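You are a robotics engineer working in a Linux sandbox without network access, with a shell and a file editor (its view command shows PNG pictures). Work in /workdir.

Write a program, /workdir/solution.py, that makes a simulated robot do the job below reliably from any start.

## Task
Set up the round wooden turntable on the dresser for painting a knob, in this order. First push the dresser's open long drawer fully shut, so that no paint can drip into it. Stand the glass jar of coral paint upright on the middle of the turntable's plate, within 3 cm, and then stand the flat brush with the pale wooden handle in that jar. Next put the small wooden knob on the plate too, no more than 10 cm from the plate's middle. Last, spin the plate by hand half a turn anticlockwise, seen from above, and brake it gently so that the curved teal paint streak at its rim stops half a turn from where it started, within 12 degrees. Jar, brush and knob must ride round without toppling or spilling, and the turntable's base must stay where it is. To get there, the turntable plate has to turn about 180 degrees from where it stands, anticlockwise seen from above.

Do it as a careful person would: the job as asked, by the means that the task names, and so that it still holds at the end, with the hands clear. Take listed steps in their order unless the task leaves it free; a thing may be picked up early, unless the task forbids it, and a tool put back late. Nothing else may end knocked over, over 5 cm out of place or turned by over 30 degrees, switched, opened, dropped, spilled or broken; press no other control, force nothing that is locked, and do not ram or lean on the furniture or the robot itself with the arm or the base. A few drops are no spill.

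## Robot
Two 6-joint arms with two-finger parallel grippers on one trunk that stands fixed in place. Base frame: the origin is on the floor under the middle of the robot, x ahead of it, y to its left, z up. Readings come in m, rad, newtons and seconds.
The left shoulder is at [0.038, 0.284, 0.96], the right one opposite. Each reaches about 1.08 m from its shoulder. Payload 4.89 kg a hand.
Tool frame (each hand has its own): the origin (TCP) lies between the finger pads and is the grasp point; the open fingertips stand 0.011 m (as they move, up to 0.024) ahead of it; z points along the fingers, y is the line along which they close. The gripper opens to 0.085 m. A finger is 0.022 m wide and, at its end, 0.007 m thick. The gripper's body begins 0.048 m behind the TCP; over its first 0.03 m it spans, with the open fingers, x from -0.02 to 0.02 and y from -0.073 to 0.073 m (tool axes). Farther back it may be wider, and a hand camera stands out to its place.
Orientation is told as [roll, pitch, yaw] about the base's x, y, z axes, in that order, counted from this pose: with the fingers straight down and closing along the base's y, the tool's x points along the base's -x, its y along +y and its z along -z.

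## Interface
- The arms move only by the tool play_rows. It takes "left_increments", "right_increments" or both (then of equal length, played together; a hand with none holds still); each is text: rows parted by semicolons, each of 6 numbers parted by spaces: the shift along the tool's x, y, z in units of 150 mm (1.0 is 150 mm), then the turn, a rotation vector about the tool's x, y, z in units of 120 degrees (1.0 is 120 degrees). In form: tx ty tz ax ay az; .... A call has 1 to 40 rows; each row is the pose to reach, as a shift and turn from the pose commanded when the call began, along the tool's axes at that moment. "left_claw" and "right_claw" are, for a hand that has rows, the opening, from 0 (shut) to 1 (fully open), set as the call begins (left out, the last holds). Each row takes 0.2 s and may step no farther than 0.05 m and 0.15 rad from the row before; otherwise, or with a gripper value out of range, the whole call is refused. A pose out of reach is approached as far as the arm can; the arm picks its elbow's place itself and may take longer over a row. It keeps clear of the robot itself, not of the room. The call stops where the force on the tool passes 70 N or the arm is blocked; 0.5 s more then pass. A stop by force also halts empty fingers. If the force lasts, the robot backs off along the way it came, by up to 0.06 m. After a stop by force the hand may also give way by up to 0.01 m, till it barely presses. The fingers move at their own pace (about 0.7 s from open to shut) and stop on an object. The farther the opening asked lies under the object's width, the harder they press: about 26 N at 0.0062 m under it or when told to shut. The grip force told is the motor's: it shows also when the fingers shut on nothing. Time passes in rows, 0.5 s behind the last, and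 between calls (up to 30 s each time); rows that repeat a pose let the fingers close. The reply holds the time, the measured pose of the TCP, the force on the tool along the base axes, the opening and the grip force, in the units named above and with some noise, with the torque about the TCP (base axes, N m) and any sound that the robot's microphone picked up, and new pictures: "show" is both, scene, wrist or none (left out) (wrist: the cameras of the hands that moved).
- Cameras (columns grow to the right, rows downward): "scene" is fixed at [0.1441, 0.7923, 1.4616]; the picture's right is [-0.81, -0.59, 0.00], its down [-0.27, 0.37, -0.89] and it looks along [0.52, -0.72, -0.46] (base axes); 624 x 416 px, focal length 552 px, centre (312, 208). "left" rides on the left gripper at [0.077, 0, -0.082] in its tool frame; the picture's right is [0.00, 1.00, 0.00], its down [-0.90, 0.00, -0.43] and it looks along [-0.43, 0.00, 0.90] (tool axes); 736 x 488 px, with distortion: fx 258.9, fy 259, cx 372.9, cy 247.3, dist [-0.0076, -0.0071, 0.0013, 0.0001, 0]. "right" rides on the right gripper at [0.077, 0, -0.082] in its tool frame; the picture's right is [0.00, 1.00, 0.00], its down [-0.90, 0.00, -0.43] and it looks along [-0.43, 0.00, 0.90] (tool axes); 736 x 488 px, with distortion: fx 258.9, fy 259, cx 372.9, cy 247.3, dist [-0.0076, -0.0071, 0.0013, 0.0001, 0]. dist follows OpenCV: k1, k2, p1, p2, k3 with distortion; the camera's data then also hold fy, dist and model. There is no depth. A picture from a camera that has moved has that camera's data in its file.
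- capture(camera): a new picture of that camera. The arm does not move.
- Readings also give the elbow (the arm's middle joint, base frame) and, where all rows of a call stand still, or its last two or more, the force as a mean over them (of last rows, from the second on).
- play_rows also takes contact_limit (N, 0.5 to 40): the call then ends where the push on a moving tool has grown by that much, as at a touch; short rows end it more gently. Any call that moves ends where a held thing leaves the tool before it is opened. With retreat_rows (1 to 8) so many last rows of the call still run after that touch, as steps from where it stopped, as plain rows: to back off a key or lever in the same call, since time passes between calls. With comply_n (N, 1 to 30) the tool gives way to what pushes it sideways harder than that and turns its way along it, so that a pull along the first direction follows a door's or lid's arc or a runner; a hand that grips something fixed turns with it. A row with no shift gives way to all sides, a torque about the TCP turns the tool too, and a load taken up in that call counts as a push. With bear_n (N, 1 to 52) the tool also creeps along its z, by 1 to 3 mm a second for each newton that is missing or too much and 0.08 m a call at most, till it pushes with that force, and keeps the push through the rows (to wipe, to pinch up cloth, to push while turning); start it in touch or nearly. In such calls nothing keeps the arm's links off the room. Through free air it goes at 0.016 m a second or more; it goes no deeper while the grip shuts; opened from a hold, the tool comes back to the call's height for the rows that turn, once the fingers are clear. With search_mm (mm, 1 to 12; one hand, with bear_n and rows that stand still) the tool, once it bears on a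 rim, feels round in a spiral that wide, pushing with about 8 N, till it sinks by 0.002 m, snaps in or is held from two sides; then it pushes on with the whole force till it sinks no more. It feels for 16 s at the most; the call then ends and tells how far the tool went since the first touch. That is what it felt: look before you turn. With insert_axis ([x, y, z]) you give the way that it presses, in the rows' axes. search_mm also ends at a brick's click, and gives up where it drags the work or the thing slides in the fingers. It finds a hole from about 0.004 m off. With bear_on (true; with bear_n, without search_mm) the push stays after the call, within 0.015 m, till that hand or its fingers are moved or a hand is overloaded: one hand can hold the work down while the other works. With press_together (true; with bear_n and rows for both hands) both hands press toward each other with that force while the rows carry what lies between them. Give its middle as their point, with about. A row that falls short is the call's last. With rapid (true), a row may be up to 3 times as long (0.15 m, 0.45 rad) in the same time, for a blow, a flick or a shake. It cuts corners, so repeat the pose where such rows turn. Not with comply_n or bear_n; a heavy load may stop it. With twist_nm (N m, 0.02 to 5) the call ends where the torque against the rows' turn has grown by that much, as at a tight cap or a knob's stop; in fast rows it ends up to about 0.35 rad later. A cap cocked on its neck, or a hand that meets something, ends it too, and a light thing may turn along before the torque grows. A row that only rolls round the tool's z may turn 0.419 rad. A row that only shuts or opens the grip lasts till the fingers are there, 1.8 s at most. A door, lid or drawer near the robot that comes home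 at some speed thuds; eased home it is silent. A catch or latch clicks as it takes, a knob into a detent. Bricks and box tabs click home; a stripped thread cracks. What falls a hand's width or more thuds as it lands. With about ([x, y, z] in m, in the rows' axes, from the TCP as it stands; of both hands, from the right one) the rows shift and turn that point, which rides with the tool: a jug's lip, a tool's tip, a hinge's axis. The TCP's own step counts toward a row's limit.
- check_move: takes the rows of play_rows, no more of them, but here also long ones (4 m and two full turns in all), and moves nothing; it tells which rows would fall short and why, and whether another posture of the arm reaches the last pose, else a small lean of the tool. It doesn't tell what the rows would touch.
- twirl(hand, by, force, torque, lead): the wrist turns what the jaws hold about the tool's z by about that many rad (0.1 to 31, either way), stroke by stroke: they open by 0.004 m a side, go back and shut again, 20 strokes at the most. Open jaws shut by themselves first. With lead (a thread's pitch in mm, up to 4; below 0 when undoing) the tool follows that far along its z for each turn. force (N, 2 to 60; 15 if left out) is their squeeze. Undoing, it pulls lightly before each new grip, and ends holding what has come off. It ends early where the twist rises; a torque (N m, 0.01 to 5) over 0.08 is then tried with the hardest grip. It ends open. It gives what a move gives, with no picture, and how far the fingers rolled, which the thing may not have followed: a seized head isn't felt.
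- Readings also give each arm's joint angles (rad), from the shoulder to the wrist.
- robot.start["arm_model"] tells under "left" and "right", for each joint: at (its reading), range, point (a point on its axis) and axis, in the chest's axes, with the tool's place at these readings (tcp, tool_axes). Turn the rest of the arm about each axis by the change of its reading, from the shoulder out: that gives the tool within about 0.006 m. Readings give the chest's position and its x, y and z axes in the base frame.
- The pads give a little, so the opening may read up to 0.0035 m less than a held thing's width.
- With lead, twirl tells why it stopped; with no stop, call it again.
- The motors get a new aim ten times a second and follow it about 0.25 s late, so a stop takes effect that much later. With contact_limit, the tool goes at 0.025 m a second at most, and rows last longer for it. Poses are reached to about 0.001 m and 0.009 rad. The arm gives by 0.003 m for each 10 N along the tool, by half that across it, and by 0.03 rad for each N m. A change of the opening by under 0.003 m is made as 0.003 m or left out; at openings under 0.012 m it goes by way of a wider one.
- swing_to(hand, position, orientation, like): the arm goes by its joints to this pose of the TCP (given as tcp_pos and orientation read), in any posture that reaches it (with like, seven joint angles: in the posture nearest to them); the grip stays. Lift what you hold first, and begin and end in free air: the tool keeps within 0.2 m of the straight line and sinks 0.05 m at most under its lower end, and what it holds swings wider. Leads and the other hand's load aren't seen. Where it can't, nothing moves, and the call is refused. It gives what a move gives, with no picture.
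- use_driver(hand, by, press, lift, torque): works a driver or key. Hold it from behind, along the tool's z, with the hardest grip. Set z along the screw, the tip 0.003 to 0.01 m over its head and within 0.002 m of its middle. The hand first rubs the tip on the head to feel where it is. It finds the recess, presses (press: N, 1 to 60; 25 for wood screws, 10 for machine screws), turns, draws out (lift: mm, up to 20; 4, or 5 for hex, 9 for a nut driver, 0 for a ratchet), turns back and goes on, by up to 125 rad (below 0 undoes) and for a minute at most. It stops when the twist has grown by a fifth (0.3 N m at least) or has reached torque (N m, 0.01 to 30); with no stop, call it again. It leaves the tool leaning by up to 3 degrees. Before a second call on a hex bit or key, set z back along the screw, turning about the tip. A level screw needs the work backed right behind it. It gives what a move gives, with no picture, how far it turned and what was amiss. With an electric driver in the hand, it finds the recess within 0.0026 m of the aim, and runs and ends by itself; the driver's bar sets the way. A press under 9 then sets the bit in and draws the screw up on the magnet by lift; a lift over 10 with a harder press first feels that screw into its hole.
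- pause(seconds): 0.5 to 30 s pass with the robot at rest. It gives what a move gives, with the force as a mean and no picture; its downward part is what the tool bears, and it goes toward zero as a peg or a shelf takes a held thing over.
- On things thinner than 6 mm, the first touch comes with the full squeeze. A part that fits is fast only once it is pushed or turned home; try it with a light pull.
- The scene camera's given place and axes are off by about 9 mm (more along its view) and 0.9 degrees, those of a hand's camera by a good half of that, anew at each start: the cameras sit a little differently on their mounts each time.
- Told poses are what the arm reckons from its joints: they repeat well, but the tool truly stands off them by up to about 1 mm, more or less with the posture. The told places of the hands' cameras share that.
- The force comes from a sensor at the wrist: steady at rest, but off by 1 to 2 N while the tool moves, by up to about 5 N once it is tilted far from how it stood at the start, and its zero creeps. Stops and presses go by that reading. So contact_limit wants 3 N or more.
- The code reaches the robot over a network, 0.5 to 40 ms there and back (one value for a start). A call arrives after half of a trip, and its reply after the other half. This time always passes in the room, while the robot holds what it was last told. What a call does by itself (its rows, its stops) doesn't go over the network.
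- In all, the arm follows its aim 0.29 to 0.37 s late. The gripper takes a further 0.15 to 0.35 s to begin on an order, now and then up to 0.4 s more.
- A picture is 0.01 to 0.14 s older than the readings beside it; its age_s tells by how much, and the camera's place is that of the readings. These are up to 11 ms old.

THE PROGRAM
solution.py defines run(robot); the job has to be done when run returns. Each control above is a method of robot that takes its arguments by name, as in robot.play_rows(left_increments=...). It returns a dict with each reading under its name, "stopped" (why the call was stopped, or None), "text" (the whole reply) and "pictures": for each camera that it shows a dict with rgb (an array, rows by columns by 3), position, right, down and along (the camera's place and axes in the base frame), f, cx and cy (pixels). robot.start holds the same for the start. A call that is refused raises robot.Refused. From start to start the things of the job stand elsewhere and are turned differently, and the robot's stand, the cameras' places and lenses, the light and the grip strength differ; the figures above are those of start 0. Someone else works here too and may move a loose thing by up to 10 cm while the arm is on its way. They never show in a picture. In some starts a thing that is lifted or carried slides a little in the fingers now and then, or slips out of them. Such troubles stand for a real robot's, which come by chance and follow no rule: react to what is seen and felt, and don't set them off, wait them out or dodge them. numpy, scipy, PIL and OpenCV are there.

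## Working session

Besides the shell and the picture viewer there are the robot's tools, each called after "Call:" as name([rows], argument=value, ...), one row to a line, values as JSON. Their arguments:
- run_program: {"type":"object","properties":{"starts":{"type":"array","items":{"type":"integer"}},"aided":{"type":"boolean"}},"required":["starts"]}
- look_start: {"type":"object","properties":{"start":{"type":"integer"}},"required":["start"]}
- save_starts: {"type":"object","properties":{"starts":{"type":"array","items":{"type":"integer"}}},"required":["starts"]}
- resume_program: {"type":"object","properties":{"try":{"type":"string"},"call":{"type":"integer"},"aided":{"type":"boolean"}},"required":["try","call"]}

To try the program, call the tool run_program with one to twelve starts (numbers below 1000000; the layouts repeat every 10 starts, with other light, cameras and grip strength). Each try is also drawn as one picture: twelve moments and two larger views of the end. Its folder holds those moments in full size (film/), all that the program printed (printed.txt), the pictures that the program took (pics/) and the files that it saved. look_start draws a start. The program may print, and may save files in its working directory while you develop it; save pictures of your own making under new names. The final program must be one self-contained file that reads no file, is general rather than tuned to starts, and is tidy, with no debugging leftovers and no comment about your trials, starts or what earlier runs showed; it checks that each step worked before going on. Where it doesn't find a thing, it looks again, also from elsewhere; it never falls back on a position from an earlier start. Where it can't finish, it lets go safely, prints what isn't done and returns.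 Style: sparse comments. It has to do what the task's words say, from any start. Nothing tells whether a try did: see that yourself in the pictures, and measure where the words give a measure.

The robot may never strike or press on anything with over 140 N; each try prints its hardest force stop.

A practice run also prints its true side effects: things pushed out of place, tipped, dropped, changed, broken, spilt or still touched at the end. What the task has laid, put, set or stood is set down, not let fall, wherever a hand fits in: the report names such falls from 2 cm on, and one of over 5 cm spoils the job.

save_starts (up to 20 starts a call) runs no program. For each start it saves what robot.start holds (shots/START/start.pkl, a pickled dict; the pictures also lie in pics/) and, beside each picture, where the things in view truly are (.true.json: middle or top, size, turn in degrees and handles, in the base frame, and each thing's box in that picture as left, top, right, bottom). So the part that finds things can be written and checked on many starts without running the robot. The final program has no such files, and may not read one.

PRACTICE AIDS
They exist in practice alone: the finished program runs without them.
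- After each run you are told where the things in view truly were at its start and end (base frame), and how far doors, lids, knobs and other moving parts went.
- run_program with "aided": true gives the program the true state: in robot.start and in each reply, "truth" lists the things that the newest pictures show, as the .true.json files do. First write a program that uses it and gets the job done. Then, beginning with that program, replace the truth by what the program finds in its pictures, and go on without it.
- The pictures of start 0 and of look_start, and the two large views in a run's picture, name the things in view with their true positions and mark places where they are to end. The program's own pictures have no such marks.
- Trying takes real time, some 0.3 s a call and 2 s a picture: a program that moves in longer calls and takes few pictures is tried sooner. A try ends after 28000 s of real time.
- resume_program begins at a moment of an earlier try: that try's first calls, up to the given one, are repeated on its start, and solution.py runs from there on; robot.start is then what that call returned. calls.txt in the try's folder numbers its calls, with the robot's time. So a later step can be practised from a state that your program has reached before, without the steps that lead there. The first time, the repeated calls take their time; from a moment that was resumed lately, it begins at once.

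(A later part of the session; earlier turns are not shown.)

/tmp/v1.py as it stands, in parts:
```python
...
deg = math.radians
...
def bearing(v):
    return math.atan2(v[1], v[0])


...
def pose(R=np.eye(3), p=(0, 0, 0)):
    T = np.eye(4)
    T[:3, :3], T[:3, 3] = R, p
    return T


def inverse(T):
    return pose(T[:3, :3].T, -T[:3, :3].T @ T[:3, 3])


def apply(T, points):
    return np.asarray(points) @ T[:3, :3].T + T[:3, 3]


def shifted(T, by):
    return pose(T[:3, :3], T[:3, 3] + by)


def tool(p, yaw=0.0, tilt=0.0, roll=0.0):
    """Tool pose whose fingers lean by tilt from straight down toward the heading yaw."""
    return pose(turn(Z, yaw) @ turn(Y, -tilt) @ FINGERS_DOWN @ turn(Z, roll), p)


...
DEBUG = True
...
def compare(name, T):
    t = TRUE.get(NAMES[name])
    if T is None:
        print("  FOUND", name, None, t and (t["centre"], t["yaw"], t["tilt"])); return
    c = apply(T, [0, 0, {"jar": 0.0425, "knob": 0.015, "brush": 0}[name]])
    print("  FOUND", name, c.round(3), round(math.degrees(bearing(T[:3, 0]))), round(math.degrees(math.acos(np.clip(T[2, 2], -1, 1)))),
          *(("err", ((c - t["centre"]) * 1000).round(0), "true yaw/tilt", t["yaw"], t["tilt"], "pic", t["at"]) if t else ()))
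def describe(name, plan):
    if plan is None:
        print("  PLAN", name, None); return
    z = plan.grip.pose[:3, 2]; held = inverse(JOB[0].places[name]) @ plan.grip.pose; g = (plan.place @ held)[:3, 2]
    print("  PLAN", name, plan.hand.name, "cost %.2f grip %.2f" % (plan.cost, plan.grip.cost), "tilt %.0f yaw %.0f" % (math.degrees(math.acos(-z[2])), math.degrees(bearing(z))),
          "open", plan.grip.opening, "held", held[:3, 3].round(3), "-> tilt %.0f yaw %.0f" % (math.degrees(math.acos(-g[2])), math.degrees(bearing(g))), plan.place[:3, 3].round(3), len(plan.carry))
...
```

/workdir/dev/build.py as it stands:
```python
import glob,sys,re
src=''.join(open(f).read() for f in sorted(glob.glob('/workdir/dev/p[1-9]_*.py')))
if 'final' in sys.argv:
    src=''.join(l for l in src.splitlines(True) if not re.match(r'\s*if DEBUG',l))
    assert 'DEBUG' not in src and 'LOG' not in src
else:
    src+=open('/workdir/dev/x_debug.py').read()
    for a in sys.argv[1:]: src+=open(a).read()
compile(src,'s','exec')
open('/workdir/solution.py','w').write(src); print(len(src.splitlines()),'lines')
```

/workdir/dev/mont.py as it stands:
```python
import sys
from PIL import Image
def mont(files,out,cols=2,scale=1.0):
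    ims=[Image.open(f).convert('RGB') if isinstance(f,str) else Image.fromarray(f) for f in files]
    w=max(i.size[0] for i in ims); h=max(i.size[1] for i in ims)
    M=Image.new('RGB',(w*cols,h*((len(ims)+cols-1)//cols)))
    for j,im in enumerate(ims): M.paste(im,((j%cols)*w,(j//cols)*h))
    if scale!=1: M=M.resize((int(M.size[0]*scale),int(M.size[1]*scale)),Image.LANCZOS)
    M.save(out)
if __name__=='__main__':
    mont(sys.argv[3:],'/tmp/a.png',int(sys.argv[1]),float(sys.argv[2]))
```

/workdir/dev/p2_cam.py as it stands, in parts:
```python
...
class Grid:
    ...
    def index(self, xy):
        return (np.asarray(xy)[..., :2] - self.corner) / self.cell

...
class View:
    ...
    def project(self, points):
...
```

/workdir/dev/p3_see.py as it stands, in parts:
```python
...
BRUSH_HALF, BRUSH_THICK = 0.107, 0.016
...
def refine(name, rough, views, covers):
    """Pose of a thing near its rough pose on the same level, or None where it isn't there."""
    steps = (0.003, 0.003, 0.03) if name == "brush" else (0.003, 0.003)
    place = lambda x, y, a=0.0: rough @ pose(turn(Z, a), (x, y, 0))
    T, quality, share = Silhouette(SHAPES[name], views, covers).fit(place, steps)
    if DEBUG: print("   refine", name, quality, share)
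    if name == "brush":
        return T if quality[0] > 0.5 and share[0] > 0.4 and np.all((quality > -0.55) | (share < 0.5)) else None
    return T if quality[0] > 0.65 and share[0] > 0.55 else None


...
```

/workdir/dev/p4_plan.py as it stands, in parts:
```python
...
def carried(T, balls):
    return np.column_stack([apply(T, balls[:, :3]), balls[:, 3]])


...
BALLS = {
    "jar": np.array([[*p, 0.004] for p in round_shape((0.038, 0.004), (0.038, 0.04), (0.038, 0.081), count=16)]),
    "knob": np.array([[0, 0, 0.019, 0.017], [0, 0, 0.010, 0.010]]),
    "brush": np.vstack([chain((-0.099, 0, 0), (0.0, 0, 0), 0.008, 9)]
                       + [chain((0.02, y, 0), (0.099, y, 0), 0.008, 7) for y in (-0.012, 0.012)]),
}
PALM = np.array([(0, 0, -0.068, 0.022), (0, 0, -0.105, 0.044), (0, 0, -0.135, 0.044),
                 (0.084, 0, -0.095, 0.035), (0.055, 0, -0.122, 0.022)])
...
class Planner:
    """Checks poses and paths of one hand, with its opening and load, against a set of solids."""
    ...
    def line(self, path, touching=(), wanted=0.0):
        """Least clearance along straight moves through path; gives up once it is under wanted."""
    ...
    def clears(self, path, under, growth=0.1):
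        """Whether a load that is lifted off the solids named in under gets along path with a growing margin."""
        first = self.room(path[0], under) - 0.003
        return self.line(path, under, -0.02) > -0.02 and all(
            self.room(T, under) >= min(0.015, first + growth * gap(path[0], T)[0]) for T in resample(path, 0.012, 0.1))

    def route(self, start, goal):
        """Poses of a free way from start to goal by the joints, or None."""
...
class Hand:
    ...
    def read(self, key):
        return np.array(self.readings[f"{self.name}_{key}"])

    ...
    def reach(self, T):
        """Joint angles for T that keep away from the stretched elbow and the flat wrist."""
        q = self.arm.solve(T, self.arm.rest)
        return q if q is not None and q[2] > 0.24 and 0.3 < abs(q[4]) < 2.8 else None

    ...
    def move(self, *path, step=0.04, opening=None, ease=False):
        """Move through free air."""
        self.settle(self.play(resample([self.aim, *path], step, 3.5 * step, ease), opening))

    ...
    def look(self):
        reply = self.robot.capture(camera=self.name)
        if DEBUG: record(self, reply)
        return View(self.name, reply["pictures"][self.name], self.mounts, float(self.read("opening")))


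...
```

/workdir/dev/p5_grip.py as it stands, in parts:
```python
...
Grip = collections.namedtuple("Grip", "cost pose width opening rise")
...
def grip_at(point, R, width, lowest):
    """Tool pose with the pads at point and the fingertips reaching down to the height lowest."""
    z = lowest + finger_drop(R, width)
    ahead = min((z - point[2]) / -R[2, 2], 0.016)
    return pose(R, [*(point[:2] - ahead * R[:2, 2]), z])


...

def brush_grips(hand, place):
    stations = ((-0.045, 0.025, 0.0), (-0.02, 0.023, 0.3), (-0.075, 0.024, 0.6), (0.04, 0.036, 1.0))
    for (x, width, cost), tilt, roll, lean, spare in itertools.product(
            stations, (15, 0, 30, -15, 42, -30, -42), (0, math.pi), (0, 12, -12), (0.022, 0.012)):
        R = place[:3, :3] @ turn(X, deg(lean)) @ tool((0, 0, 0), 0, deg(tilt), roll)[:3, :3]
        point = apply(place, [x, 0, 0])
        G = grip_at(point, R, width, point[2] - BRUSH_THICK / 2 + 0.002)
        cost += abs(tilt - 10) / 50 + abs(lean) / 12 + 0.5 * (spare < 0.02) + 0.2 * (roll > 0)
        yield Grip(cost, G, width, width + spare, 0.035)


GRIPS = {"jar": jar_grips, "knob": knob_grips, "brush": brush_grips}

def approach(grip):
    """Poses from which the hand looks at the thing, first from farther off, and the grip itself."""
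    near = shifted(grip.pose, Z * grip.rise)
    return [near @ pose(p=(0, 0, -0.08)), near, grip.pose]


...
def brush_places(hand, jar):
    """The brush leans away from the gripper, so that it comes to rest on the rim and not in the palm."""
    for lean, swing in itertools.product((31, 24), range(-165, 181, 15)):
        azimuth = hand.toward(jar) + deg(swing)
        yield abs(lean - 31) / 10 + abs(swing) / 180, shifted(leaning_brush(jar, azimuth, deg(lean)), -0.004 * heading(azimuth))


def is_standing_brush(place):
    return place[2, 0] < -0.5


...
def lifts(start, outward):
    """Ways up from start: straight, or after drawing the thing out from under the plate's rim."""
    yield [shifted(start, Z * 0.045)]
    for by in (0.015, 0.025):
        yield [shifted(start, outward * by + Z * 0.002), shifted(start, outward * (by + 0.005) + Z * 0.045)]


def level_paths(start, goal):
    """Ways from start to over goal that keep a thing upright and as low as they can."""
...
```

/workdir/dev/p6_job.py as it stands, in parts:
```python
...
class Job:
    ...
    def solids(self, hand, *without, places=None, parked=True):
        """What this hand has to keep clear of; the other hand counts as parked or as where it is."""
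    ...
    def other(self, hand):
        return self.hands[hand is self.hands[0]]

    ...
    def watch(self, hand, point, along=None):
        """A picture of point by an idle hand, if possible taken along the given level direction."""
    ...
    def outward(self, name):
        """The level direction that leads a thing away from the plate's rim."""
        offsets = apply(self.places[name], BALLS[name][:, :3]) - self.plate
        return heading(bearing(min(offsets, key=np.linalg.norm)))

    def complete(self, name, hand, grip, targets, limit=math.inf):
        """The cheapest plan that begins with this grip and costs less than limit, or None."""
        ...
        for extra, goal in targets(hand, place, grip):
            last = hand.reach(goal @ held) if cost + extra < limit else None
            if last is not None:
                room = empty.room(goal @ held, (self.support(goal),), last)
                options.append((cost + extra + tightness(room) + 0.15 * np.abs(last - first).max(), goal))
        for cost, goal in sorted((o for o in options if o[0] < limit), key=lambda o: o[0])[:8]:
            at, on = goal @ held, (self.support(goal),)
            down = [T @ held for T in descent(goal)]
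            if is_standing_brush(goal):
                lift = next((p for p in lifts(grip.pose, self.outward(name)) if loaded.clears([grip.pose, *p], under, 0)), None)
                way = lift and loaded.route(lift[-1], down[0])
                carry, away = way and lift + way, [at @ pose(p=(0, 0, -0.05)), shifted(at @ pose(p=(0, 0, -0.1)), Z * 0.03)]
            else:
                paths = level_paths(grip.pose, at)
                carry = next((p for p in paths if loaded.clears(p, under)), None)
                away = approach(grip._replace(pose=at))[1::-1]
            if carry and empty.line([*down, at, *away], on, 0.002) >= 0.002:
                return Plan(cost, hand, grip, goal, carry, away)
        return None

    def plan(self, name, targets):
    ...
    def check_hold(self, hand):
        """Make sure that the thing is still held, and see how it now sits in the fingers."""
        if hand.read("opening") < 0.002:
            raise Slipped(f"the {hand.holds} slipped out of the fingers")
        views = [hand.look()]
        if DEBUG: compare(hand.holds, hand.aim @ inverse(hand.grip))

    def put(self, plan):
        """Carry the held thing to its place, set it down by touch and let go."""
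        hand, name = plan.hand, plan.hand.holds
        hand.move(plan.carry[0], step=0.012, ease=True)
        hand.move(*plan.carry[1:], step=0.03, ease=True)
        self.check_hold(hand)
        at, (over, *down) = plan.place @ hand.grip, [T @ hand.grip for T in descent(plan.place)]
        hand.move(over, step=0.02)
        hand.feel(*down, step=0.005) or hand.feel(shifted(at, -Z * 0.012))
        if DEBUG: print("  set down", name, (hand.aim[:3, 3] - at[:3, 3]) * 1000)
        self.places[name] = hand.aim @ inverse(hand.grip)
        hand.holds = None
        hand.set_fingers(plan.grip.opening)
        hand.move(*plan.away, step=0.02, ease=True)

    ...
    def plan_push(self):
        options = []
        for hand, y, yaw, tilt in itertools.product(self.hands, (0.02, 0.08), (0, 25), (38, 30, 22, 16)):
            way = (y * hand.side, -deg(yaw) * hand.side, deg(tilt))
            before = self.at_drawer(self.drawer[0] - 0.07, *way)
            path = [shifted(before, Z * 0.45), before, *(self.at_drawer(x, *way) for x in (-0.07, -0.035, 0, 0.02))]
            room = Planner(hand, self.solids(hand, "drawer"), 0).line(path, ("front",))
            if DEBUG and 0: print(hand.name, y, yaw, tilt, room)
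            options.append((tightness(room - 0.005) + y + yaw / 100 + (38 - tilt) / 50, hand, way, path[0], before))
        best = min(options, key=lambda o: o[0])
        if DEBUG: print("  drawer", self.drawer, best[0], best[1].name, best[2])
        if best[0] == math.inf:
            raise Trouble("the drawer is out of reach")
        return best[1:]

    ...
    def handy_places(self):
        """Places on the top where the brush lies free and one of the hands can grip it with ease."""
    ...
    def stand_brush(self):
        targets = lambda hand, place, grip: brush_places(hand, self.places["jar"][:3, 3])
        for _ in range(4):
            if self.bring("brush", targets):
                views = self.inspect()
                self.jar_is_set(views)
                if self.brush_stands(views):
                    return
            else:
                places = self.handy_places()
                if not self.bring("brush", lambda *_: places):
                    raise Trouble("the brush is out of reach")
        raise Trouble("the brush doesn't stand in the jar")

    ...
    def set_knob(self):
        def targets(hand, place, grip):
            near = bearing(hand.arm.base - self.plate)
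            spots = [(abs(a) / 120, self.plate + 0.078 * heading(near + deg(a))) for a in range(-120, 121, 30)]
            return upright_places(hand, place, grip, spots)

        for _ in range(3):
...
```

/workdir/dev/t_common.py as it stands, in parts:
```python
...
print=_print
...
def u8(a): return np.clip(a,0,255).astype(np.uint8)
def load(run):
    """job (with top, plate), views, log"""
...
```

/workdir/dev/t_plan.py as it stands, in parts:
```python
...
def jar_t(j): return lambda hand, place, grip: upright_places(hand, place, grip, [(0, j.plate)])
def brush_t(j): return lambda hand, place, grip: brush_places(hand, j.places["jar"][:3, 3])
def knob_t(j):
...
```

```bash
cd /workdir/dev
cat > t5.py <<'E'
from t_common import *
j,V,L=load('009_start5')
j.places=L[-1]['places']; j.places['jar']=pose(p=j.plate)
for h in j.hands: h.aim=h.home
print(j.top.frame[:3,3],j.top.depth,j.top.width,j.places['brush'][:3,3],len(j.clutter),j.clutter.min(0),j.clutter.max(0))
H=j.handy_places(); print(len(H))
place=j.places['brush']
for hand in j.hands:
  for g in sorted(brush_grips(hand,place),key=lambda g:g.cost):
    if hand.reach(g.pose) is None: continue
    e=Planner(hand,j.solids(hand,'brush'),g.opening)
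    r=e.line(approach(g),('top',),0.002)
    if r>0.002: print(hand.name,round(g.cost,2),round(r,3),(inverse(place)@g.pose)[:3,3].round(3),g.pose[:3,2].round(2), j.complete('brush',hand,g,lambda *_:H) is not None)
j,V,L=load('009_start7')
ims=[]
for k in (22,23,24,25,27,28):
    c=np.array(L[k]['truth'].get('wooden knob',{'centre':[0.813,0.277,0.919]})['centre']); uv=V[k].project(c); d=np.linalg.norm(c-V[k].eye); r=int(0.04/d*259)
    M=np.array([[150/r,0,150-uv[0]*150/r],[0,150/r,150-uv[1]*150/r]]); ims.append(cv2.warpAffine(u8(V[k].rgb),M,(300,300),flags=cv2.INTER_CUBIC))
for run in ('009_start0','009_start8','009_start6'):
  j,V,L=load(run)
  for k in [k for k in range(len(L)) if 'set_knob' in L[k]['caller'] and L[k]['caller'][-1] in('watch','check_hold')][-3:]+[len(L)-1]:
    c=np.array(L[k]['truth']['wooden knob']['centre']); uv=V[k].project(c); d=np.linalg.norm(c-V[k].eye); r=int(0.04/d*259)
    M=np.array([[150/r,0,150-uv[0]*150/r],[0,150/r,150-uv[1]*150/r]]); ims.append(cv2.warpAffine(u8(V[k].rgb),M,(300,300),flags=cv2.INTER_CUBIC))
mont(ims,'/tmp/a.png',6)
E
python3 t5.py; grep -h "PLAN brush\|FOUND brush.* 59 \|set down" ../runs/009_start[024]/trace.txt | cut -c1-170
```

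```text
[ 0.6418 -0.0016  0.9039] 0.4719034915515721 1.0420019639282119 [ 1.0026 -0.1486  0.9119] 219 [ 0.7539 -0.4823  0.9159  0.004 ] [ 0.9579 -0.2783  0.9159  0.022 ]
21
right 1.04 0.035 [-0.034  0.     0.019] [ 0.64 -0.2  -0.74] False
right 1.1 0.04 [-0.012  0.     0.02 ] [ 0.48 -0.15 -0.87] False
right 1.24 0.006 [-0.034  0.     0.019] [ 0.64 -0.2  -0.74] False
right 1.3 0.01 [-0.012  0.     0.02 ] [ 0.48 -0.15 -0.87] False
right 1.34 0.025 [-0.009  0.     0.019] [ 0.64 -0.2  -0.74] False
right 1.54 0.035 [-0.034  0.     0.019] [ 0.64 -0.2  -0.74] False
right 1.6 0.04 [-0.012  0.     0.02 ] [ 0.48 -0.15 -0.87] False
right 1.74 0.006 [-0.034  0.     0.019] [ 0.64 -0.2  -0.74] False
right 1.8 0.025 [-0.037  0.003  0.023] [ 0.53  0.02 -0.85] False
right 1.8 0.01 [-0.012  0.     0.02 ] [ 0.48 -0.15 -0.87] False
right 1.8 0.044 [0.048 0.    0.019] [ 0.48 -0.15 -0.87] False
right 1.84 0.025 [-0.009  0.     0.019] [ 0.64 -0.2  -0.74] False
right 2.0 0.033 [-0.037  0.003  0.023] [ 0.53  0.02 -0.85] False
right 2.04 0.036 [-0.034  0.002  0.022] [ 0.68 -0.05 -0.73] False
right 2.04 0.016 [0.051 0.    0.018] [ 0.64 -0.2  -0.74] False
right 2.1 0.042 [-0.012  0.003  0.023] [ 0.53  0.02 -0.85] False
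right 2.24 0.009 [-0.034  0.002  0.022] [ 0.68 -0.05 -0.73] False
right 2.3 0.025 [-0.037  0.003  0.023] [ 0.53  0.02 -0.85] False
right 2.3 0.015 [-0.012  0.003  0.023] [ 0.53  0.02 -0.85] False
right 2.3 0.044 [0.048 0.    0.019] [ 0.48 -0.15 -0.87] False
right 2.34 0.035 [-0.009  0.002  0.022] [ 0.68 -0.05 -0.73] False
right 2.5 0.033 [-0.037  0.003  0.023] [ 0.53  0.02 -0.85] False
right 2.5 0.043 [0.044 0.003 0.023] [ 0.31  0.11 -0.94] False
right 2.54 0.036 [-0.034  0.002  0.022] [ 0.68 -0.05 -0.73] False
right 2.54 0.016 [0.051 0.    0.018] [ 0.64 -0.2  -0.74] False
right 2.6 0.042 [-0.012  0.003  0.023] [ 0.53  0.02 -0.85] False
right 2.64 0.021 [-0.064  0.002  0.022] [ 0.68 -0.05 -0.73] False
right 2.7 0.028 [0.044 0.003 0.023] [ 0.31  0.11 -0.94] False
right 2.74 0.009 [-0.034  0.002  0.022] [ 0.68 -0.05 -0.73] False
right 2.8 0.015 [-0.012  0.003  0.023] [ 0.53  0.02 -0.85] False
right 2.8 0.028 [ 0.048 -0.003  0.023] [ 0.42 -0.32 -0.85] False
right 2.8 0.043 [0.048 0.003 0.023] [ 0.53  0.02 -0.85] False
right 2.84 0.035 [-0.009  0.002  0.022] [ 0.68 -0.05 -0.73] False
right 2.84 0.009 [-0.064  0.002  0.022] [ 0.68 -0.05 -0.73] False
right 3.0 0.043 [0.044 0.003 0.023] [ 0.31  0.11 -0.94] False
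right 3.04 0.032 [0.051 0.002 0.022] [ 0.68 -0.05 -0.73] False
right 3.14 0.022 [-0.064  0.002  0.022] [ 0.68 -0.05 -0.73] False
right 3.2 0.028 [0.044 0.003 0.023] [ 0.31  0.11 -0.94] False
right 3.3 0.028 [ 0.048 -0.003  0.023] [ 0.42 -0.32 -0.85] False
right 3.3 0.043 [0.048 0.003 0.023] [ 0.53  0.02 -0.85] False
right 3.34 0.009 [-0.064  0.002  0.022] [ 0.68 -0.05 -0.73] False
right 3.54 0.032 [0.051 0.002 0.022] [ 0.68 -0.05 -0.73] False
  set down jar [0.     0.     0.5902]
  PLAN brush right cost 0.94 grip 0.60 tilt 30 yaw -36 open 0.047 held [-0.053 -0.     0.02 ] -> tilt 29 yaw 23 [0.738 0.017 1.043] 50
  FOUND brush [0.755 0.024 1.148] -157 59 err [-0. -1.  1.] true yaw/tilt -158.0 59 pic 19
  set down brush [ 0.     0.    -1.377]
  set down knob [0.     0.     0.1967]
  set down jar [ 0.      0.     -0.1967]
  PLAN brush right cost 1.98 grip 0.50 tilt 0 yaw 0 open 0.045 held [-0.02   0.     0.018] -> tilt 59 yaw 36 [0.784 0.017 1.043] 58
  FOUND brush [0.799 0.027 1.148] -144 59 err [-2. -2.  1.] true yaw/tilt -144.0 59 pic 19
  set down brush [ 0.      0.     -2.1639]
  set down knob [0.    0.    1.377]
  set down jar [ 0.      0.     -0.1967]
  PLAN brush left cost 1.50 grip 0.70 tilt 15 yaw -0 open 0.046 held [-0.079  0.     0.02 ] -> tilt 44 yaw -35 [0.737 0.033 1.042] 52
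  FOUND brush [0.751 0.023 1.147] 145 59 err [-10.   6.   6.] true yaw/tilt 144.0 69 pic 19
  set down brush [0.     0.     6.4918]
  set down knob [0.     0.     0.1967]
```

View /tmp/a.png

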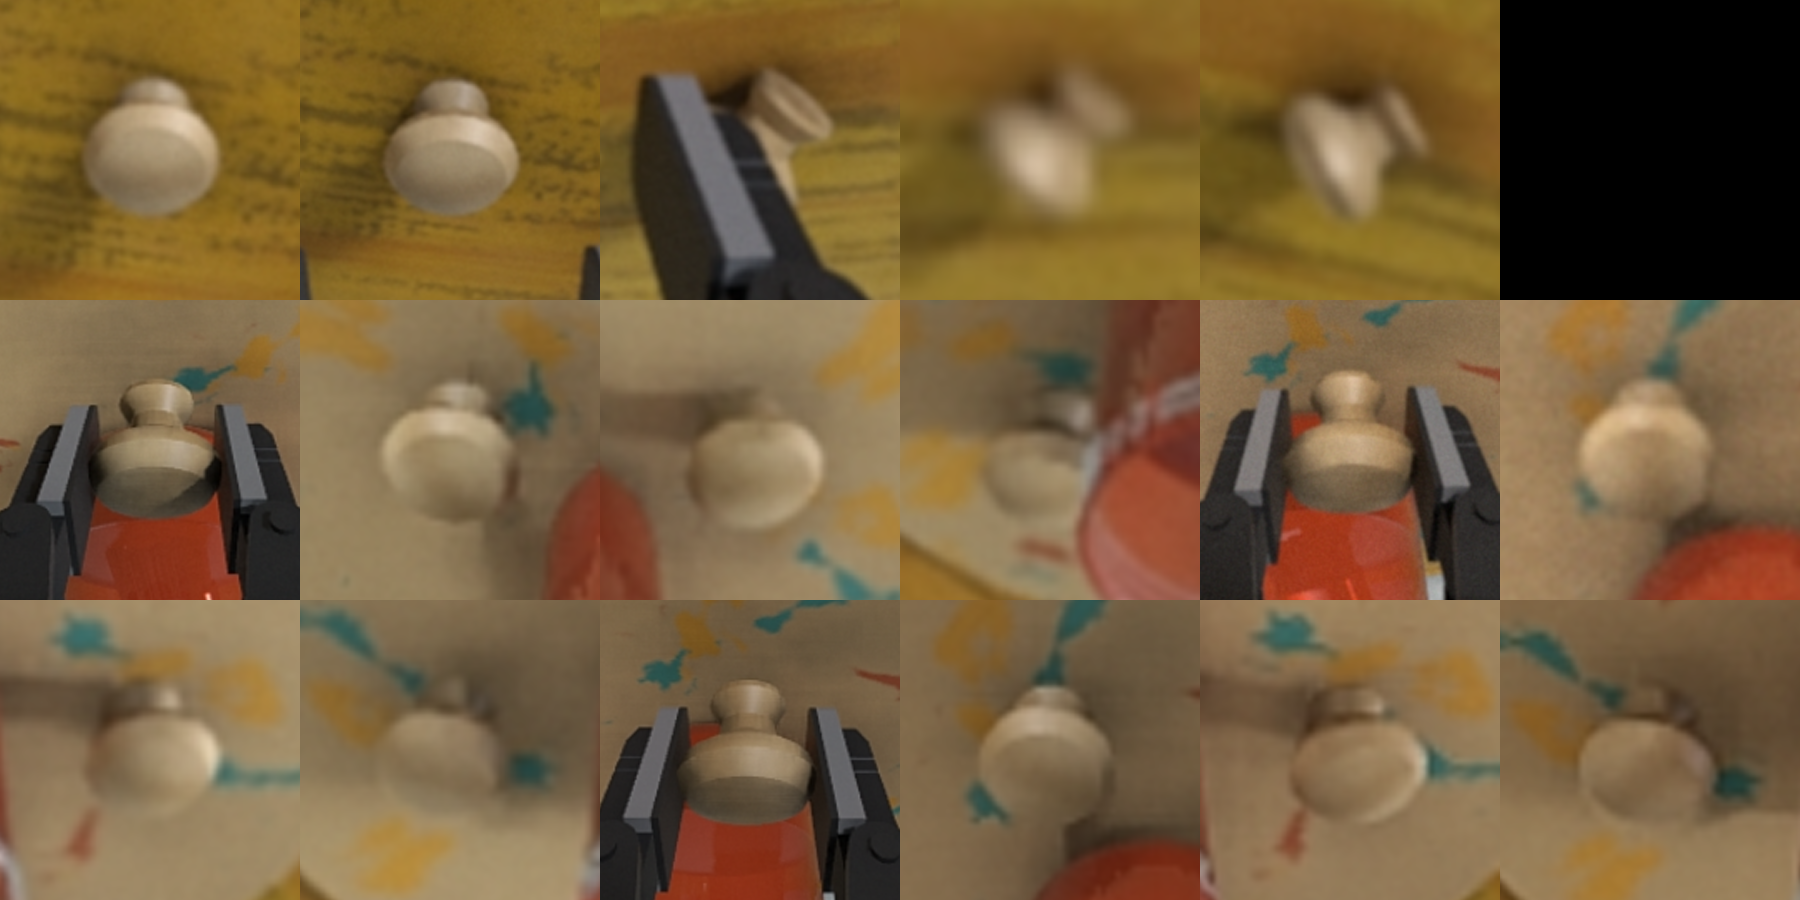

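```bash
cd /workdir/dev; python3 - <<'E'
s=open('p5_grip.py').read()
old=s[s.index("def brush_grips("):s.index("GRIPS = {")]
new='''def brush_grips(hand, place):
    stations = ((-0.045, 0.025, 0.0), (-0.02, 0.023, 0.2), (0.04, 0.036, 0.6), (-0.08, 0.024, 1.2))
    for (x, width, cost), tilt, roll, spare in itertools.product(
            stations, (15, 0, 30, -15, 42, -30, -42), (0, math.pi), (0.022, 0.012)):
        R = place[:3, :3] @ tool((0, 0, 0), 0, deg(tilt), roll)[:3, :3]
        point = apply(place, [x, 0, 0])
        G = grip_at(point, R, width, point[2] - BRUSH_THICK / 2 + 0.002)
        yield Grip(cost + abs(tilt - 10) / 50 + 0.5 * (spare < 0.02) + 0.2 * (roll > 0), G, width, width + spare, 0.035)


'''
s=s.replace(old,new)
open('p5_grip.py','w').write(s)
s=open('p6_job.py').read()
old=s[s.index("            if is_standing_brush(goal):"):s.index("            if carry and empty.line")]
new='''            carry, away = None, approach(grip._replace(pose=at))[1::-1]
            if is_standing_brush(goal):
                away = [at @ pose(p=(0, 0, -0.05)), shifted(at @ pose(p=(0, 0, -0.1)), Z * 0.03)]
            else:
                carry = next((p for p in level_paths(grip.pose, at) if loaded.clears(p, under)), None)
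            if carry is None and name != "jar":
                lift = next((p for p in lifts(grip.pose, self.outward(name)) if loaded.clears([grip.pose, *p], under, 0)), None)
                way = lift and loaded.route(lift[-1], down[0])
                carry = way and lift + way
'''
s=s.replace(old,new)
s=s.replace('''        targets = lambda hand, place, grip: brush_places(hand, self.places["jar"][:3, 3])
''','''        def targets(hand, place, grip):
            near_middle = abs(apply(inverse(place), grip.pose[:3, 3])[0] + 0.03) < 0.035
            return brush_places(hand, self.places["jar"][:3, 3]) if near_middle else []

''')
s=s.replace('''        views = [hand.look()]
        if DEBUG: compare(hand.holds, hand.aim @ inverse(hand.grip))
''','''        views = [hand.look()]
        if DEBUG: compare(hand.holds, hand.aim @ inverse(hand.grip))
        if hand.holds == "brush":
            views = [self.watch(self.other(hand), apply(hand.aim @ inverse(hand.grip), (0.03, 0, 0)), hand.aim[:3, 1])]
''')
s=s.replace('''        hand.move(*plan.carry[1:], step=0.03, ease=True)
''','''        if DEBUG: hand.look(); compare(hand.holds, hand.aim @ inverse(hand.grip))
        hand.move(*plan.carry[1:], step=0.03, ease=True)
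''')
s=s.replace("            if DEBUG and 0: print(hand.name, y, yaw, tilt, room)\n","")
open('p6_job.py','w').write(s)
s=open('p3_see.py').read()
s=s.replace('''        return T if quality[0] > 0.5 and share[0] > 0.4 and np.all((quality > -0.55) | (share < 0.5)) else None''','''        return T if quality[0] > 0.5 and share[0] > 0.4 and np.all((quality[:3] > -0.4) | (share[:3] < 0.5)) else None''')
open('p3_see.py','w').write(s)
s=open('t_plan.py').read()
s=s.replace('''brush_places(hand, j.places["jar"][:3, 3])''','''brush_places(hand, j.places["jar"][:3, 3]) if abs(apply(inverse(place), grip.pose[:3, 3])[0] + 0.03) < 0.035 else []''')
open('t_plan.py','w').write(s)
E
python3 t_plan.py | grep -A1 "brush\|^[0-9]" | grep -v "jar\|^--" | cut -c1-150; python3 - <<'E'
import sys; sys.path.insert(0,'/workdir/dev')
from t_common import *
j,V,L=load('009_start5')
j.places=L[-1]['places']; j.places['jar']=pose(p=j.plate)
for h in j.hands: h.aim=h.home
H=j.handy_places(); t=time.time(); describe('brush',j.plan('brush',lambda *_:H)); print(time.time()-t)
E
python3 build.py
```

```text
0
  PLAN brush right cost 0.94 grip 0.60 tilt 30 yaw -37 open 0.047 held [-0.053  0.     0.02 ] -> tilt 29 yaw 23 [0.739 0.012 1.042] 50
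      0.2s 28 22
1
  PLAN brush None
  PLAN brush None
  PLAN knob left cost 0.54 grip 0.00 tilt 20 yaw -11 open 0.06 held [-0.003  0.     0.028] -> tilt 20 yaw -26 [ 0.647 -0.004  0.941] 5
2
  PLAN brush right cost 1.98 grip 0.40 tilt 0 yaw 0 open 0.045 held [-0.02  -0.     0.018] -> tilt 59 yaw 36 [0.785 0.018 1.042] 58
      0.4s 30 80
3
  PLAN brush right cost 0.61 grip 0.10 tilt 15 yaw 0 open 0.047 held [-0.049  0.     0.02 ] -> tilt 44 yaw 36 [0.785 0.018 1.042] 60
      0.2s 23 80
4
  PLAN brush left cost 1.62 grip 0.10 tilt 15 yaw 0 open 0.047 held [-0.049  0.     0.02 ] -> tilt 44 yaw -35 [0.736 0.032 1.042] 52
      0.3s 34 79
5
  PLAN brush None
  PLAN brush right cost 2.14 grip 1.00 tilt 30 yaw -17 open 0.045 held [-0.012  0.     0.02 ] -> tilt 30 yaw -77 [ 0.703 -0.283  0.913] 29
  PLAN brush right cost 0.32 grip 0.10 tilt 15 yaw 103 open 0.047 held [-0.049  0.     0.02 ] -> tilt 44 yaw 6 [0.791 0.003 1.042] 24
      1.0s 19 37
6
  PLAN brush None
  PLAN brush right cost 3.21 grip 1.40 tilt 30 yaw 81 open 0.057999999999999996 held [0.048 0.    0.019] -> tilt 30 yaw 81 [0.873 0.167 0.913] 16
  PLAN brush left cost 0.36 grip 0.10 tilt 15 yaw -99 open 0.047 held [-0.049  0.     0.02 ] -> tilt 44 yaw -10 [ 0.691 -0.005  1.042] 31
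      1.6s 28 37
7
  PLAN brush right cost 0.38 grip 0.10 tilt 15 yaw 94 open 0.047 held [-0.049  0.     0.02 ] -> tilt 44 yaw 10 [0.691 0.005 1.042] 39
      0.1s 24 37
8
  PLAN brush right cost 0.37 grip 0.10 tilt 15 yaw 174 open 0.047 held [-0.049  0.     0.02 ] -> tilt 44 yaw 10 [0.691 0.005 1.042] 28
      0.1s 38 37
9
  PLAN brush left cost 0.81 grip 0.10 tilt 15 yaw -9 open 0.047 held [-0.049 -0.     0.02 ] -> tilt 44 yaw -38 [ 0.735 -0.019  1.042] 53
      0.2s 31 79
  PLAN brush None
0.1323256492614746
1593 lines
```

```bash
cd /workdir/dev; cat > t6.py <<'E'
from t_common import *
import t_plan
def why(P,T,touch=()):
    q=P.hand.reach(T)
    if q is None: return 'unreach'
    balls, n = np.vstack([carried(T, P.front), carried(T, PALM), P.hand.balls(q)]), len(P.front)
    d={k:(f(balls[:, :3]) - balls[:, 3])[n if k in touch else 0:] for k,f in P.solids.items()}
    k=min(d,key=lambda k:d[k].min()); return '%s %.3f #%d'%(k,d[k].min(),d[k].argmin()+(n if k in touch else 0))
for run in ('009_start5','009_start1'):
  j,V,L=load(run)
  j.places=L[16]['places']; j.places['jar']=pose(p=j.plate)
  for h in j.hands: h.aim=h.home
  H=j.handy_places(); place=j.places['brush']; print(run,len(H),sorted([(round(c,2),*T[:2,3].round(2),round(math.degrees(bearing(T[:3,0])))) for c,T in H])[:12])
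  for hand in j.hands:
    for g in sorted(brush_grips(hand,place),key=lambda g:g.cost):
      if hand.reach(g.pose) is None or g.cost>2.2: continue
      e=Planner(hand,j.solids(hand,'brush'),g.opening); held=inverse(place)@g.pose
      l=Planner(hand,j.solids(hand,'brush'),g.width,carried(inverse(held),BALLS['brush']))
      print(hand.name,round(g.cost,2),held[:3,3].round(3),g.pose[:3,2].round(2),g.opening,[why(e,T,('top',)) for T in approach(g)], why(l,g.pose,('top',)),sum(hand.reach(T@held) is not None for c,T in H))
E
python3 t6.py | sed 's/np.float64//g'
```

```text
009_start5 21 [((0.63), (0.92), (-0.15), 73), ((1.23), (0.79), (0.35), 133), ((1.27), (0.83), (0.3), 103), ((1.32), (0.79), (0.39), 133), ((1.32), (0.88), (0.26), 73), ((1.35), (0.74), (0.39), 133), ((1.36), (0.83), (0.35), 103), ((1.4), (0.88), (0.3), 73), ((1.43), (0.74), (0.35), -137), ((1.44), (0.83), (0.39), 103), ((1.47), (0.79), (0.39), -137), ((1.47), (0.79), (0.39), 103)]
right 1.0 [-0.012  0.     0.02 ] [ 0.48 -0.15 -0.87] 0.045 ['wall 0.078 #27', 'unreach', 'wall 0.040 #27'] wall 0.008 #24 0
right 1.04 [-0.034  0.     0.019] [ 0.64 -0.2  -0.74] 0.047 ['jar 0.076 #47', 'wall 0.044 #27', 'jar 0.035 #47'] wall 0.008 #24 0
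right 1.1 [0.044 0.    0.019] [ 0.25 -0.08 -0.97] 0.057999999999999996 ['unreach', 'unreach', 'front 0.046 #0'] wall 0.008 #24 0
right 1.2 [-0.012  0.     0.02 ] [ 0.48 -0.15 -0.87] 0.045 ['jar 0.080 #27', 'unreach', 'plate 0.010 #27'] wall 0.008 #24 0
right 1.24 [-0.034  0.     0.019] [ 0.64 -0.2  -0.74] 0.047 ['plate 0.065 #27', 'plate 0.027 #27', 'top 0.006 #27'] top 0.006 #50 0
right 1.24 [-0.009  0.     0.019] [ 0.64 -0.2  -0.74] 0.045 ['jar 0.076 #47', 'jar 0.038 #47', 'jar 0.025 #47'] wall 0.008 #24 0
right 1.3 [0.044 0.    0.019] [ 0.25 -0.08 -0.97] 0.057999999999999996 ['unreach', 'unreach', 'plate 0.026 #27'] wall 0.008 #24 0
right 1.4 [0.048 0.    0.019] [ 0.48 -0.15 -0.87] 0.057999999999999996 ['plate 0.085 #12', 'plate 0.068 #22', 'plate 0.044 #23'] wall 0.008 #24 0
right 1.44 [-0.009  0.     0.019] [ 0.64 -0.2  -0.74] 0.045 ['jar 0.051 #27', 'plate 0.012 #27', 'plate -0.011 #27'] plate -0.011 #50 1
right 1.5 [-0.012  0.     0.02 ] [ 0.48 -0.15 -0.87] 0.035 ['wall 0.078 #27', 'unreach', 'wall 0.040 #27'] wall 0.008 #24 0
right 1.54 [-0.034  0.     0.019] [ 0.64 -0.2  -0.74] 0.037000000000000005 ['jar 0.076 #47', 'wall 0.044 #27', 'jar 0.035 #47'] wall 0.008 #24 0
right 1.6 [0.048 0.    0.019] [ 0.48 -0.15 -0.87] 0.057999999999999996 ['jar 0.039 #27', 'plate 0.031 #27', 'plate -0.004 #27'] plate -0.004 #50 2
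right 1.6 [0.044 0.    0.019] [ 0.25 -0.08 -0.97] 0.048 ['unreach', 'unreach', 'front 0.044 #0'] wall 0.008 #24 0
right 1.64 [0.051 0.    0.018] [ 0.64 -0.2  -0.74] 0.057999999999999996 ['jar 0.068 #25', 'jar 0.034 #46', 'jar 0.016 #46'] wall 0.008 #24 0
right 1.7 [-0.012  0.     0.02 ] [ 0.48 -0.15 -0.87] 0.035 ['jar 0.080 #27', 'unreach', 'plate 0.010 #27'] wall 0.008 #24 0
right 1.74 [-0.034  0.     0.019] [ 0.64 -0.2  -0.74] 0.037000000000000005 ['plate 0.065 #27', 'plate 0.027 #27', 'top 0.006 #27'] top 0.006 #50 0
right 1.74 [-0.009  0.     0.019] [ 0.64 -0.2  -0.74] 0.035 ['jar 0.076 #47', 'jar 0.038 #47', 'jar 0.025 #47'] wall 0.008 #24 0
right 1.8 [0.044 0.    0.019] [ 0.25 -0.08 -0.97] 0.048 ['unreach', 'unreach', 'plate 0.026 #27'] wall 0.008 #24 0
right 1.84 [0.051 0.    0.018] [ 0.64 -0.2  -0.74] 0.057999999999999996 ['jar 0.008 #27', 'plate 0.005 #27', 'plate -0.030 #27'] plate -0.030 #50 3
right 1.9 [0.048 0.    0.019] [ 0.48 -0.15 -0.87] 0.048 ['plate 0.085 #12', 'plate 0.068 #22', 'front 0.044 #0'] wall 0.008 #24 0
right 1.94 [-0.009  0.     0.019] [ 0.64 -0.2  -0.74] 0.035 ['jar 0.051 #27', 'plate 0.012 #27', 'plate -0.011 #27'] plate -0.011 #50 1
right 2.1 [0.048 0.    0.019] [ 0.48 -0.15 -0.87] 0.048 ['jar 0.039 #27', 'plate 0.031 #27', 'plate -0.004 #27'] plate -0.004 #50 2
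right 2.14 [0.051 0.    0.018] [ 0.64 -0.2  -0.74] 0.048 ['jar 0.068 #25', 'jar 0.034 #46', 'jar 0.016 #46'] wall 0.008 #24 0
009_start1 145 [((0.51), (0.92), (0.21), -71), ((0.55), (0.92), (-0.24), -41), ((0.56), (0.78), (0.21), -71), ((0.58), (0.92), (0.16), -41), ((0.6), (0.92), (0.25), -71), ((0.62), (0.83), (0.25), -71), ((0.64), (0.78), (0.25), -71), ((0.64), (0.92), (-0.29), -41), ((0.67), (0.87), (0.21), -41), ((0.67), (0.92), (0.21), -41), ((0.68), (0.74), (0.25), -71), ((0.69), (0.83), (0.21), -101)]
left 0.1 [-0.049  0.     0.02 ] [ 0.08 -0.25 -0.97] 0.047 ['unreach', 'plate 0.006 #17', 'plate -0.005 #19'] plate -0.002 #20 133
left 0.3 [-0.049  0.     0.02 ] [ 0.08 -0.25 -0.97] 0.047 ['unreach', 'plate 0.006 #0', 'plate -0.005 #2'] plate -0.002 #3 126
left 0.4 [-0.053  0.     0.02 ] [ 0.16 -0.47 -0.87] 0.047 ['plate 0.074 #17', 'plate 0.006 #17', 'plate -0.006 #20'] plate -0.002 #20 133
left 0.6 [-0.049  0.     0.02 ] [ 0.08 -0.25 -0.97] 0.037000000000000005 ['unreach', 'plate 0.009 #17', 'plate -0.005 #20'] plate -0.002 #20 133
left 0.6 [-0.053  0.     0.02 ] [ 0.16 -0.47 -0.87] 0.047 ['plate 0.074 #0', 'plate 0.006 #0', 'plate -0.006 #3'] plate -0.002 #3 127
left 0.6 [-0.028  0.     0.02 ] [ 0.16 -0.47 -0.87] 0.045 ['plate 0.073 #17', 'plate 0.009 #17', 'plate -0.006 #20'] plate -0.000 #20 133
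left 0.64 [-0.056  0.     0.019] [ 0.21 -0.63 -0.74] 0.047 ['plate 0.064 #17', 'plate 0.006 #17', 'plate -0.010 #20'] plate -0.002 #20 132
left 0.8 [-0.049  0.     0.02 ] [ 0.08 -0.25 -0.97] 0.037000000000000005 ['unreach', 'plate 0.009 #0', 'plate -0.005 #3'] plate -0.002 #3 126
left 0.8 [-0.028  0.     0.02 ] [ 0.16 -0.47 -0.87] 0.045 ['plate 0.073 #0', 'plate 0.009 #0', 'plate -0.006 #3'] plate -0.000 #3 127
left 0.84 [-0.056  0.     0.019] [ 0.21 -0.63 -0.74] 0.047 ['plate 0.064 #0', 'plate 0.006 #0', 'plate -0.010 #3'] plate -0.002 #3 125
left 0.84 [-0.031  0.     0.019] [ 0.21 -0.63 -0.74] 0.045 ['plate 0.064 #17', 'plate 0.009 #17', 'plate -0.010 #20'] knob -0.010 #50 133
left 0.9 [-0.053  0.     0.02 ] [ 0.16 -0.47 -0.87] 0.037000000000000005 ['plate 0.073 #17', 'plate 0.009 #17', 'plate -0.007 #20'] plate -0.002 #20 133
left 1.0 [0.032 0.    0.019] [ 0.16 -0.47 -0.87] 0.057999999999999996 ['plate 0.075 #17', 'unreach', 'plate 0.002 #20'] plate 0.008 #21 132
left 1.04 [-0.031  0.     0.019] [ 0.21 -0.63 -0.74] 0.045 ['plate 0.064 #0', 'plate 0.009 #0', 'plate -0.010 #3'] plate -0.001 #4 127
left 1.1 [-0.053  0.     0.02 ] [ 0.16 -0.47 -0.87] 0.037000000000000005 ['plate 0.073 #0', 'plate 0.009 #0', 'plate -0.007 #3'] plate -0.002 #3 127
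left 1.1 [-0.028  0.     0.02 ] [ 0.16 -0.47 -0.87] 0.035 ['plate 0.073 #17', 'plate 0.013 #17', 'plate -0.006 #20'] plate -0.000 #20 133
left 1.14 [-0.056  0.     0.019] [ 0.21 -0.63 -0.74] 0.037000000000000005 ['plate 0.064 #17', 'plate 0.009 #17', 'plate -0.008 #20'] plate -0.002 #20 132
left 1.2 [0.032 0.    0.019] [ 0.16 -0.47 -0.87] 0.057999999999999996 ['plate 0.075 #0', 'unreach', 'plate 0.002 #3'] plate 0.008 #4 126
left 1.24 [0.029 0.    0.018] [ 0.21 -0.63 -0.74] 0.057999999999999996 ['plate 0.064 #17', 'plate 0.019 #27', 'plate -0.001 #20'] plate 0.002 #21 132
left 1.3 [-0.028  0.     0.02 ] [ 0.16 -0.47 -0.87] 0.035 ['plate 0.073 #0', 'plate 0.013 #0', 'plate -0.006 #3'] plate -0.000 #3 127
left 1.3 [-0.084  0.     0.02 ] [ 0.08 -0.25 -0.97] 0.046 ['plate 0.082 #17', 'plate 0.008 #17', 'plate -0.004 #20'] plate 0.002 #15 134
left 1.34 [-0.056  0.     0.019] [ 0.21 -0.63 -0.74] 0.037000000000000005 ['plate 0.064 #0', 'plate 0.009 #0', 'plate -0.008 #3'] plate -0.002 #3 125
left 1.34 [-0.031  0.     0.019] [ 0.21 -0.63 -0.74] 0.035 ['plate 0.063 #17', 'plate 0.013 #17', 'knob -0.010 #27'] knob -0.010 #50 133
left 1.44 [0.029 0.    0.018] [ 0.21 -0.63 -0.74] 0.057999999999999996 ['plate 0.064 #0', 'plate 0.023 #2', 'plate -0.001 #3'] plate 0.002 #4 126
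left 1.5 [0.032 0.    0.019] [ 0.16 -0.47 -0.87] 0.048 ['plate 0.074 #17', 'unreach', 'plate 0.006 #20'] plate 0.008 #21 132
left 1.5 [-0.084  0.     0.02 ] [ 0.08 -0.25 -0.97] 0.046 ['plate 0.082 #0', 'plate 0.008 #0', 'plate -0.004 #3'] plate 0.002 #8 127
left 1.54 [-0.031  0.     0.019] [ 0.21 -0.63 -0.74] 0.035 ['plate 0.063 #0', 'plate 0.013 #0', 'plate -0.007 #3'] plate -0.001 #4 127
left 1.6 [-0.088  0.     0.02 ] [ 0.16 -0.47 -0.87] 0.046 ['plate 0.076 #17', 'plate 0.008 #17', 'plate -0.006 #20'] plate 0.003 #15 132
left 1.7 [0.032 0.    0.019] [ 0.16 -0.47 -0.87] 0.048 ['plate 0.074 #0', 'unreach', 'plate 0.006 #3'] plate 0.008 #4 126
left 1.74 [0.029 0.    0.018] [ 0.21 -0.63 -0.74] 0.048 ['plate 0.064 #17', 'plate 0.019 #27', 'plate 0.000 #21'] plate 0.002 #21 132
left 1.8 [-0.084  0.     0.02 ] [ 0.08 -0.25 -0.97] 0.036000000000000004 ['plate 0.082 #17', 'plate 0.011 #17', 'plate -0.003 #20'] plate 0.002 #15 134
left 1.8 [-0.088  0.     0.02 ] [ 0.16 -0.47 -0.87] 0.046 ['plate 0.076 #0', 'plate 0.008 #0', 'plate -0.006 #3'] plate 0.003 #8 125
left 1.84 [-0.091 -0.     0.019] [ 0.21 -0.63 -0.74] 0.046 ['knob 0.065 #5', 'plate 0.007 #17', 'plate -0.006 #20'] plate 0.003 #21 132
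left 1.94 [0.029 0.    0.018] [ 0.21 -0.63 -0.74] 0.048 ['plate 0.064 #0', 'plate 0.025 #2', 'plate 0.000 #4'] plate 0.002 #4 126
left 2.0 [-0.084  0.     0.02 ] [ 0.08 -0.25 -0.97] 0.036000000000000004 ['plate 0.082 #0', 'plate 0.011 #0', 'plate -0.003 #3'] plate 0.002 #8 127
left 2.04 [-0.091 -0.     0.019] [ 0.21 -0.63 -0.74] 0.046 ['knob 0.065 #12', 'plate 0.007 #0', 'plate -0.006 #3'] plate 0.003 #4 125
left 2.1 [-0.088  0.     0.02 ] [ 0.16 -0.47 -0.87] 0.036000000000000004 ['plate 0.076 #17', 'plate 0.011 #17', 'plate -0.002 #20'] plate 0.003 #15 132
```

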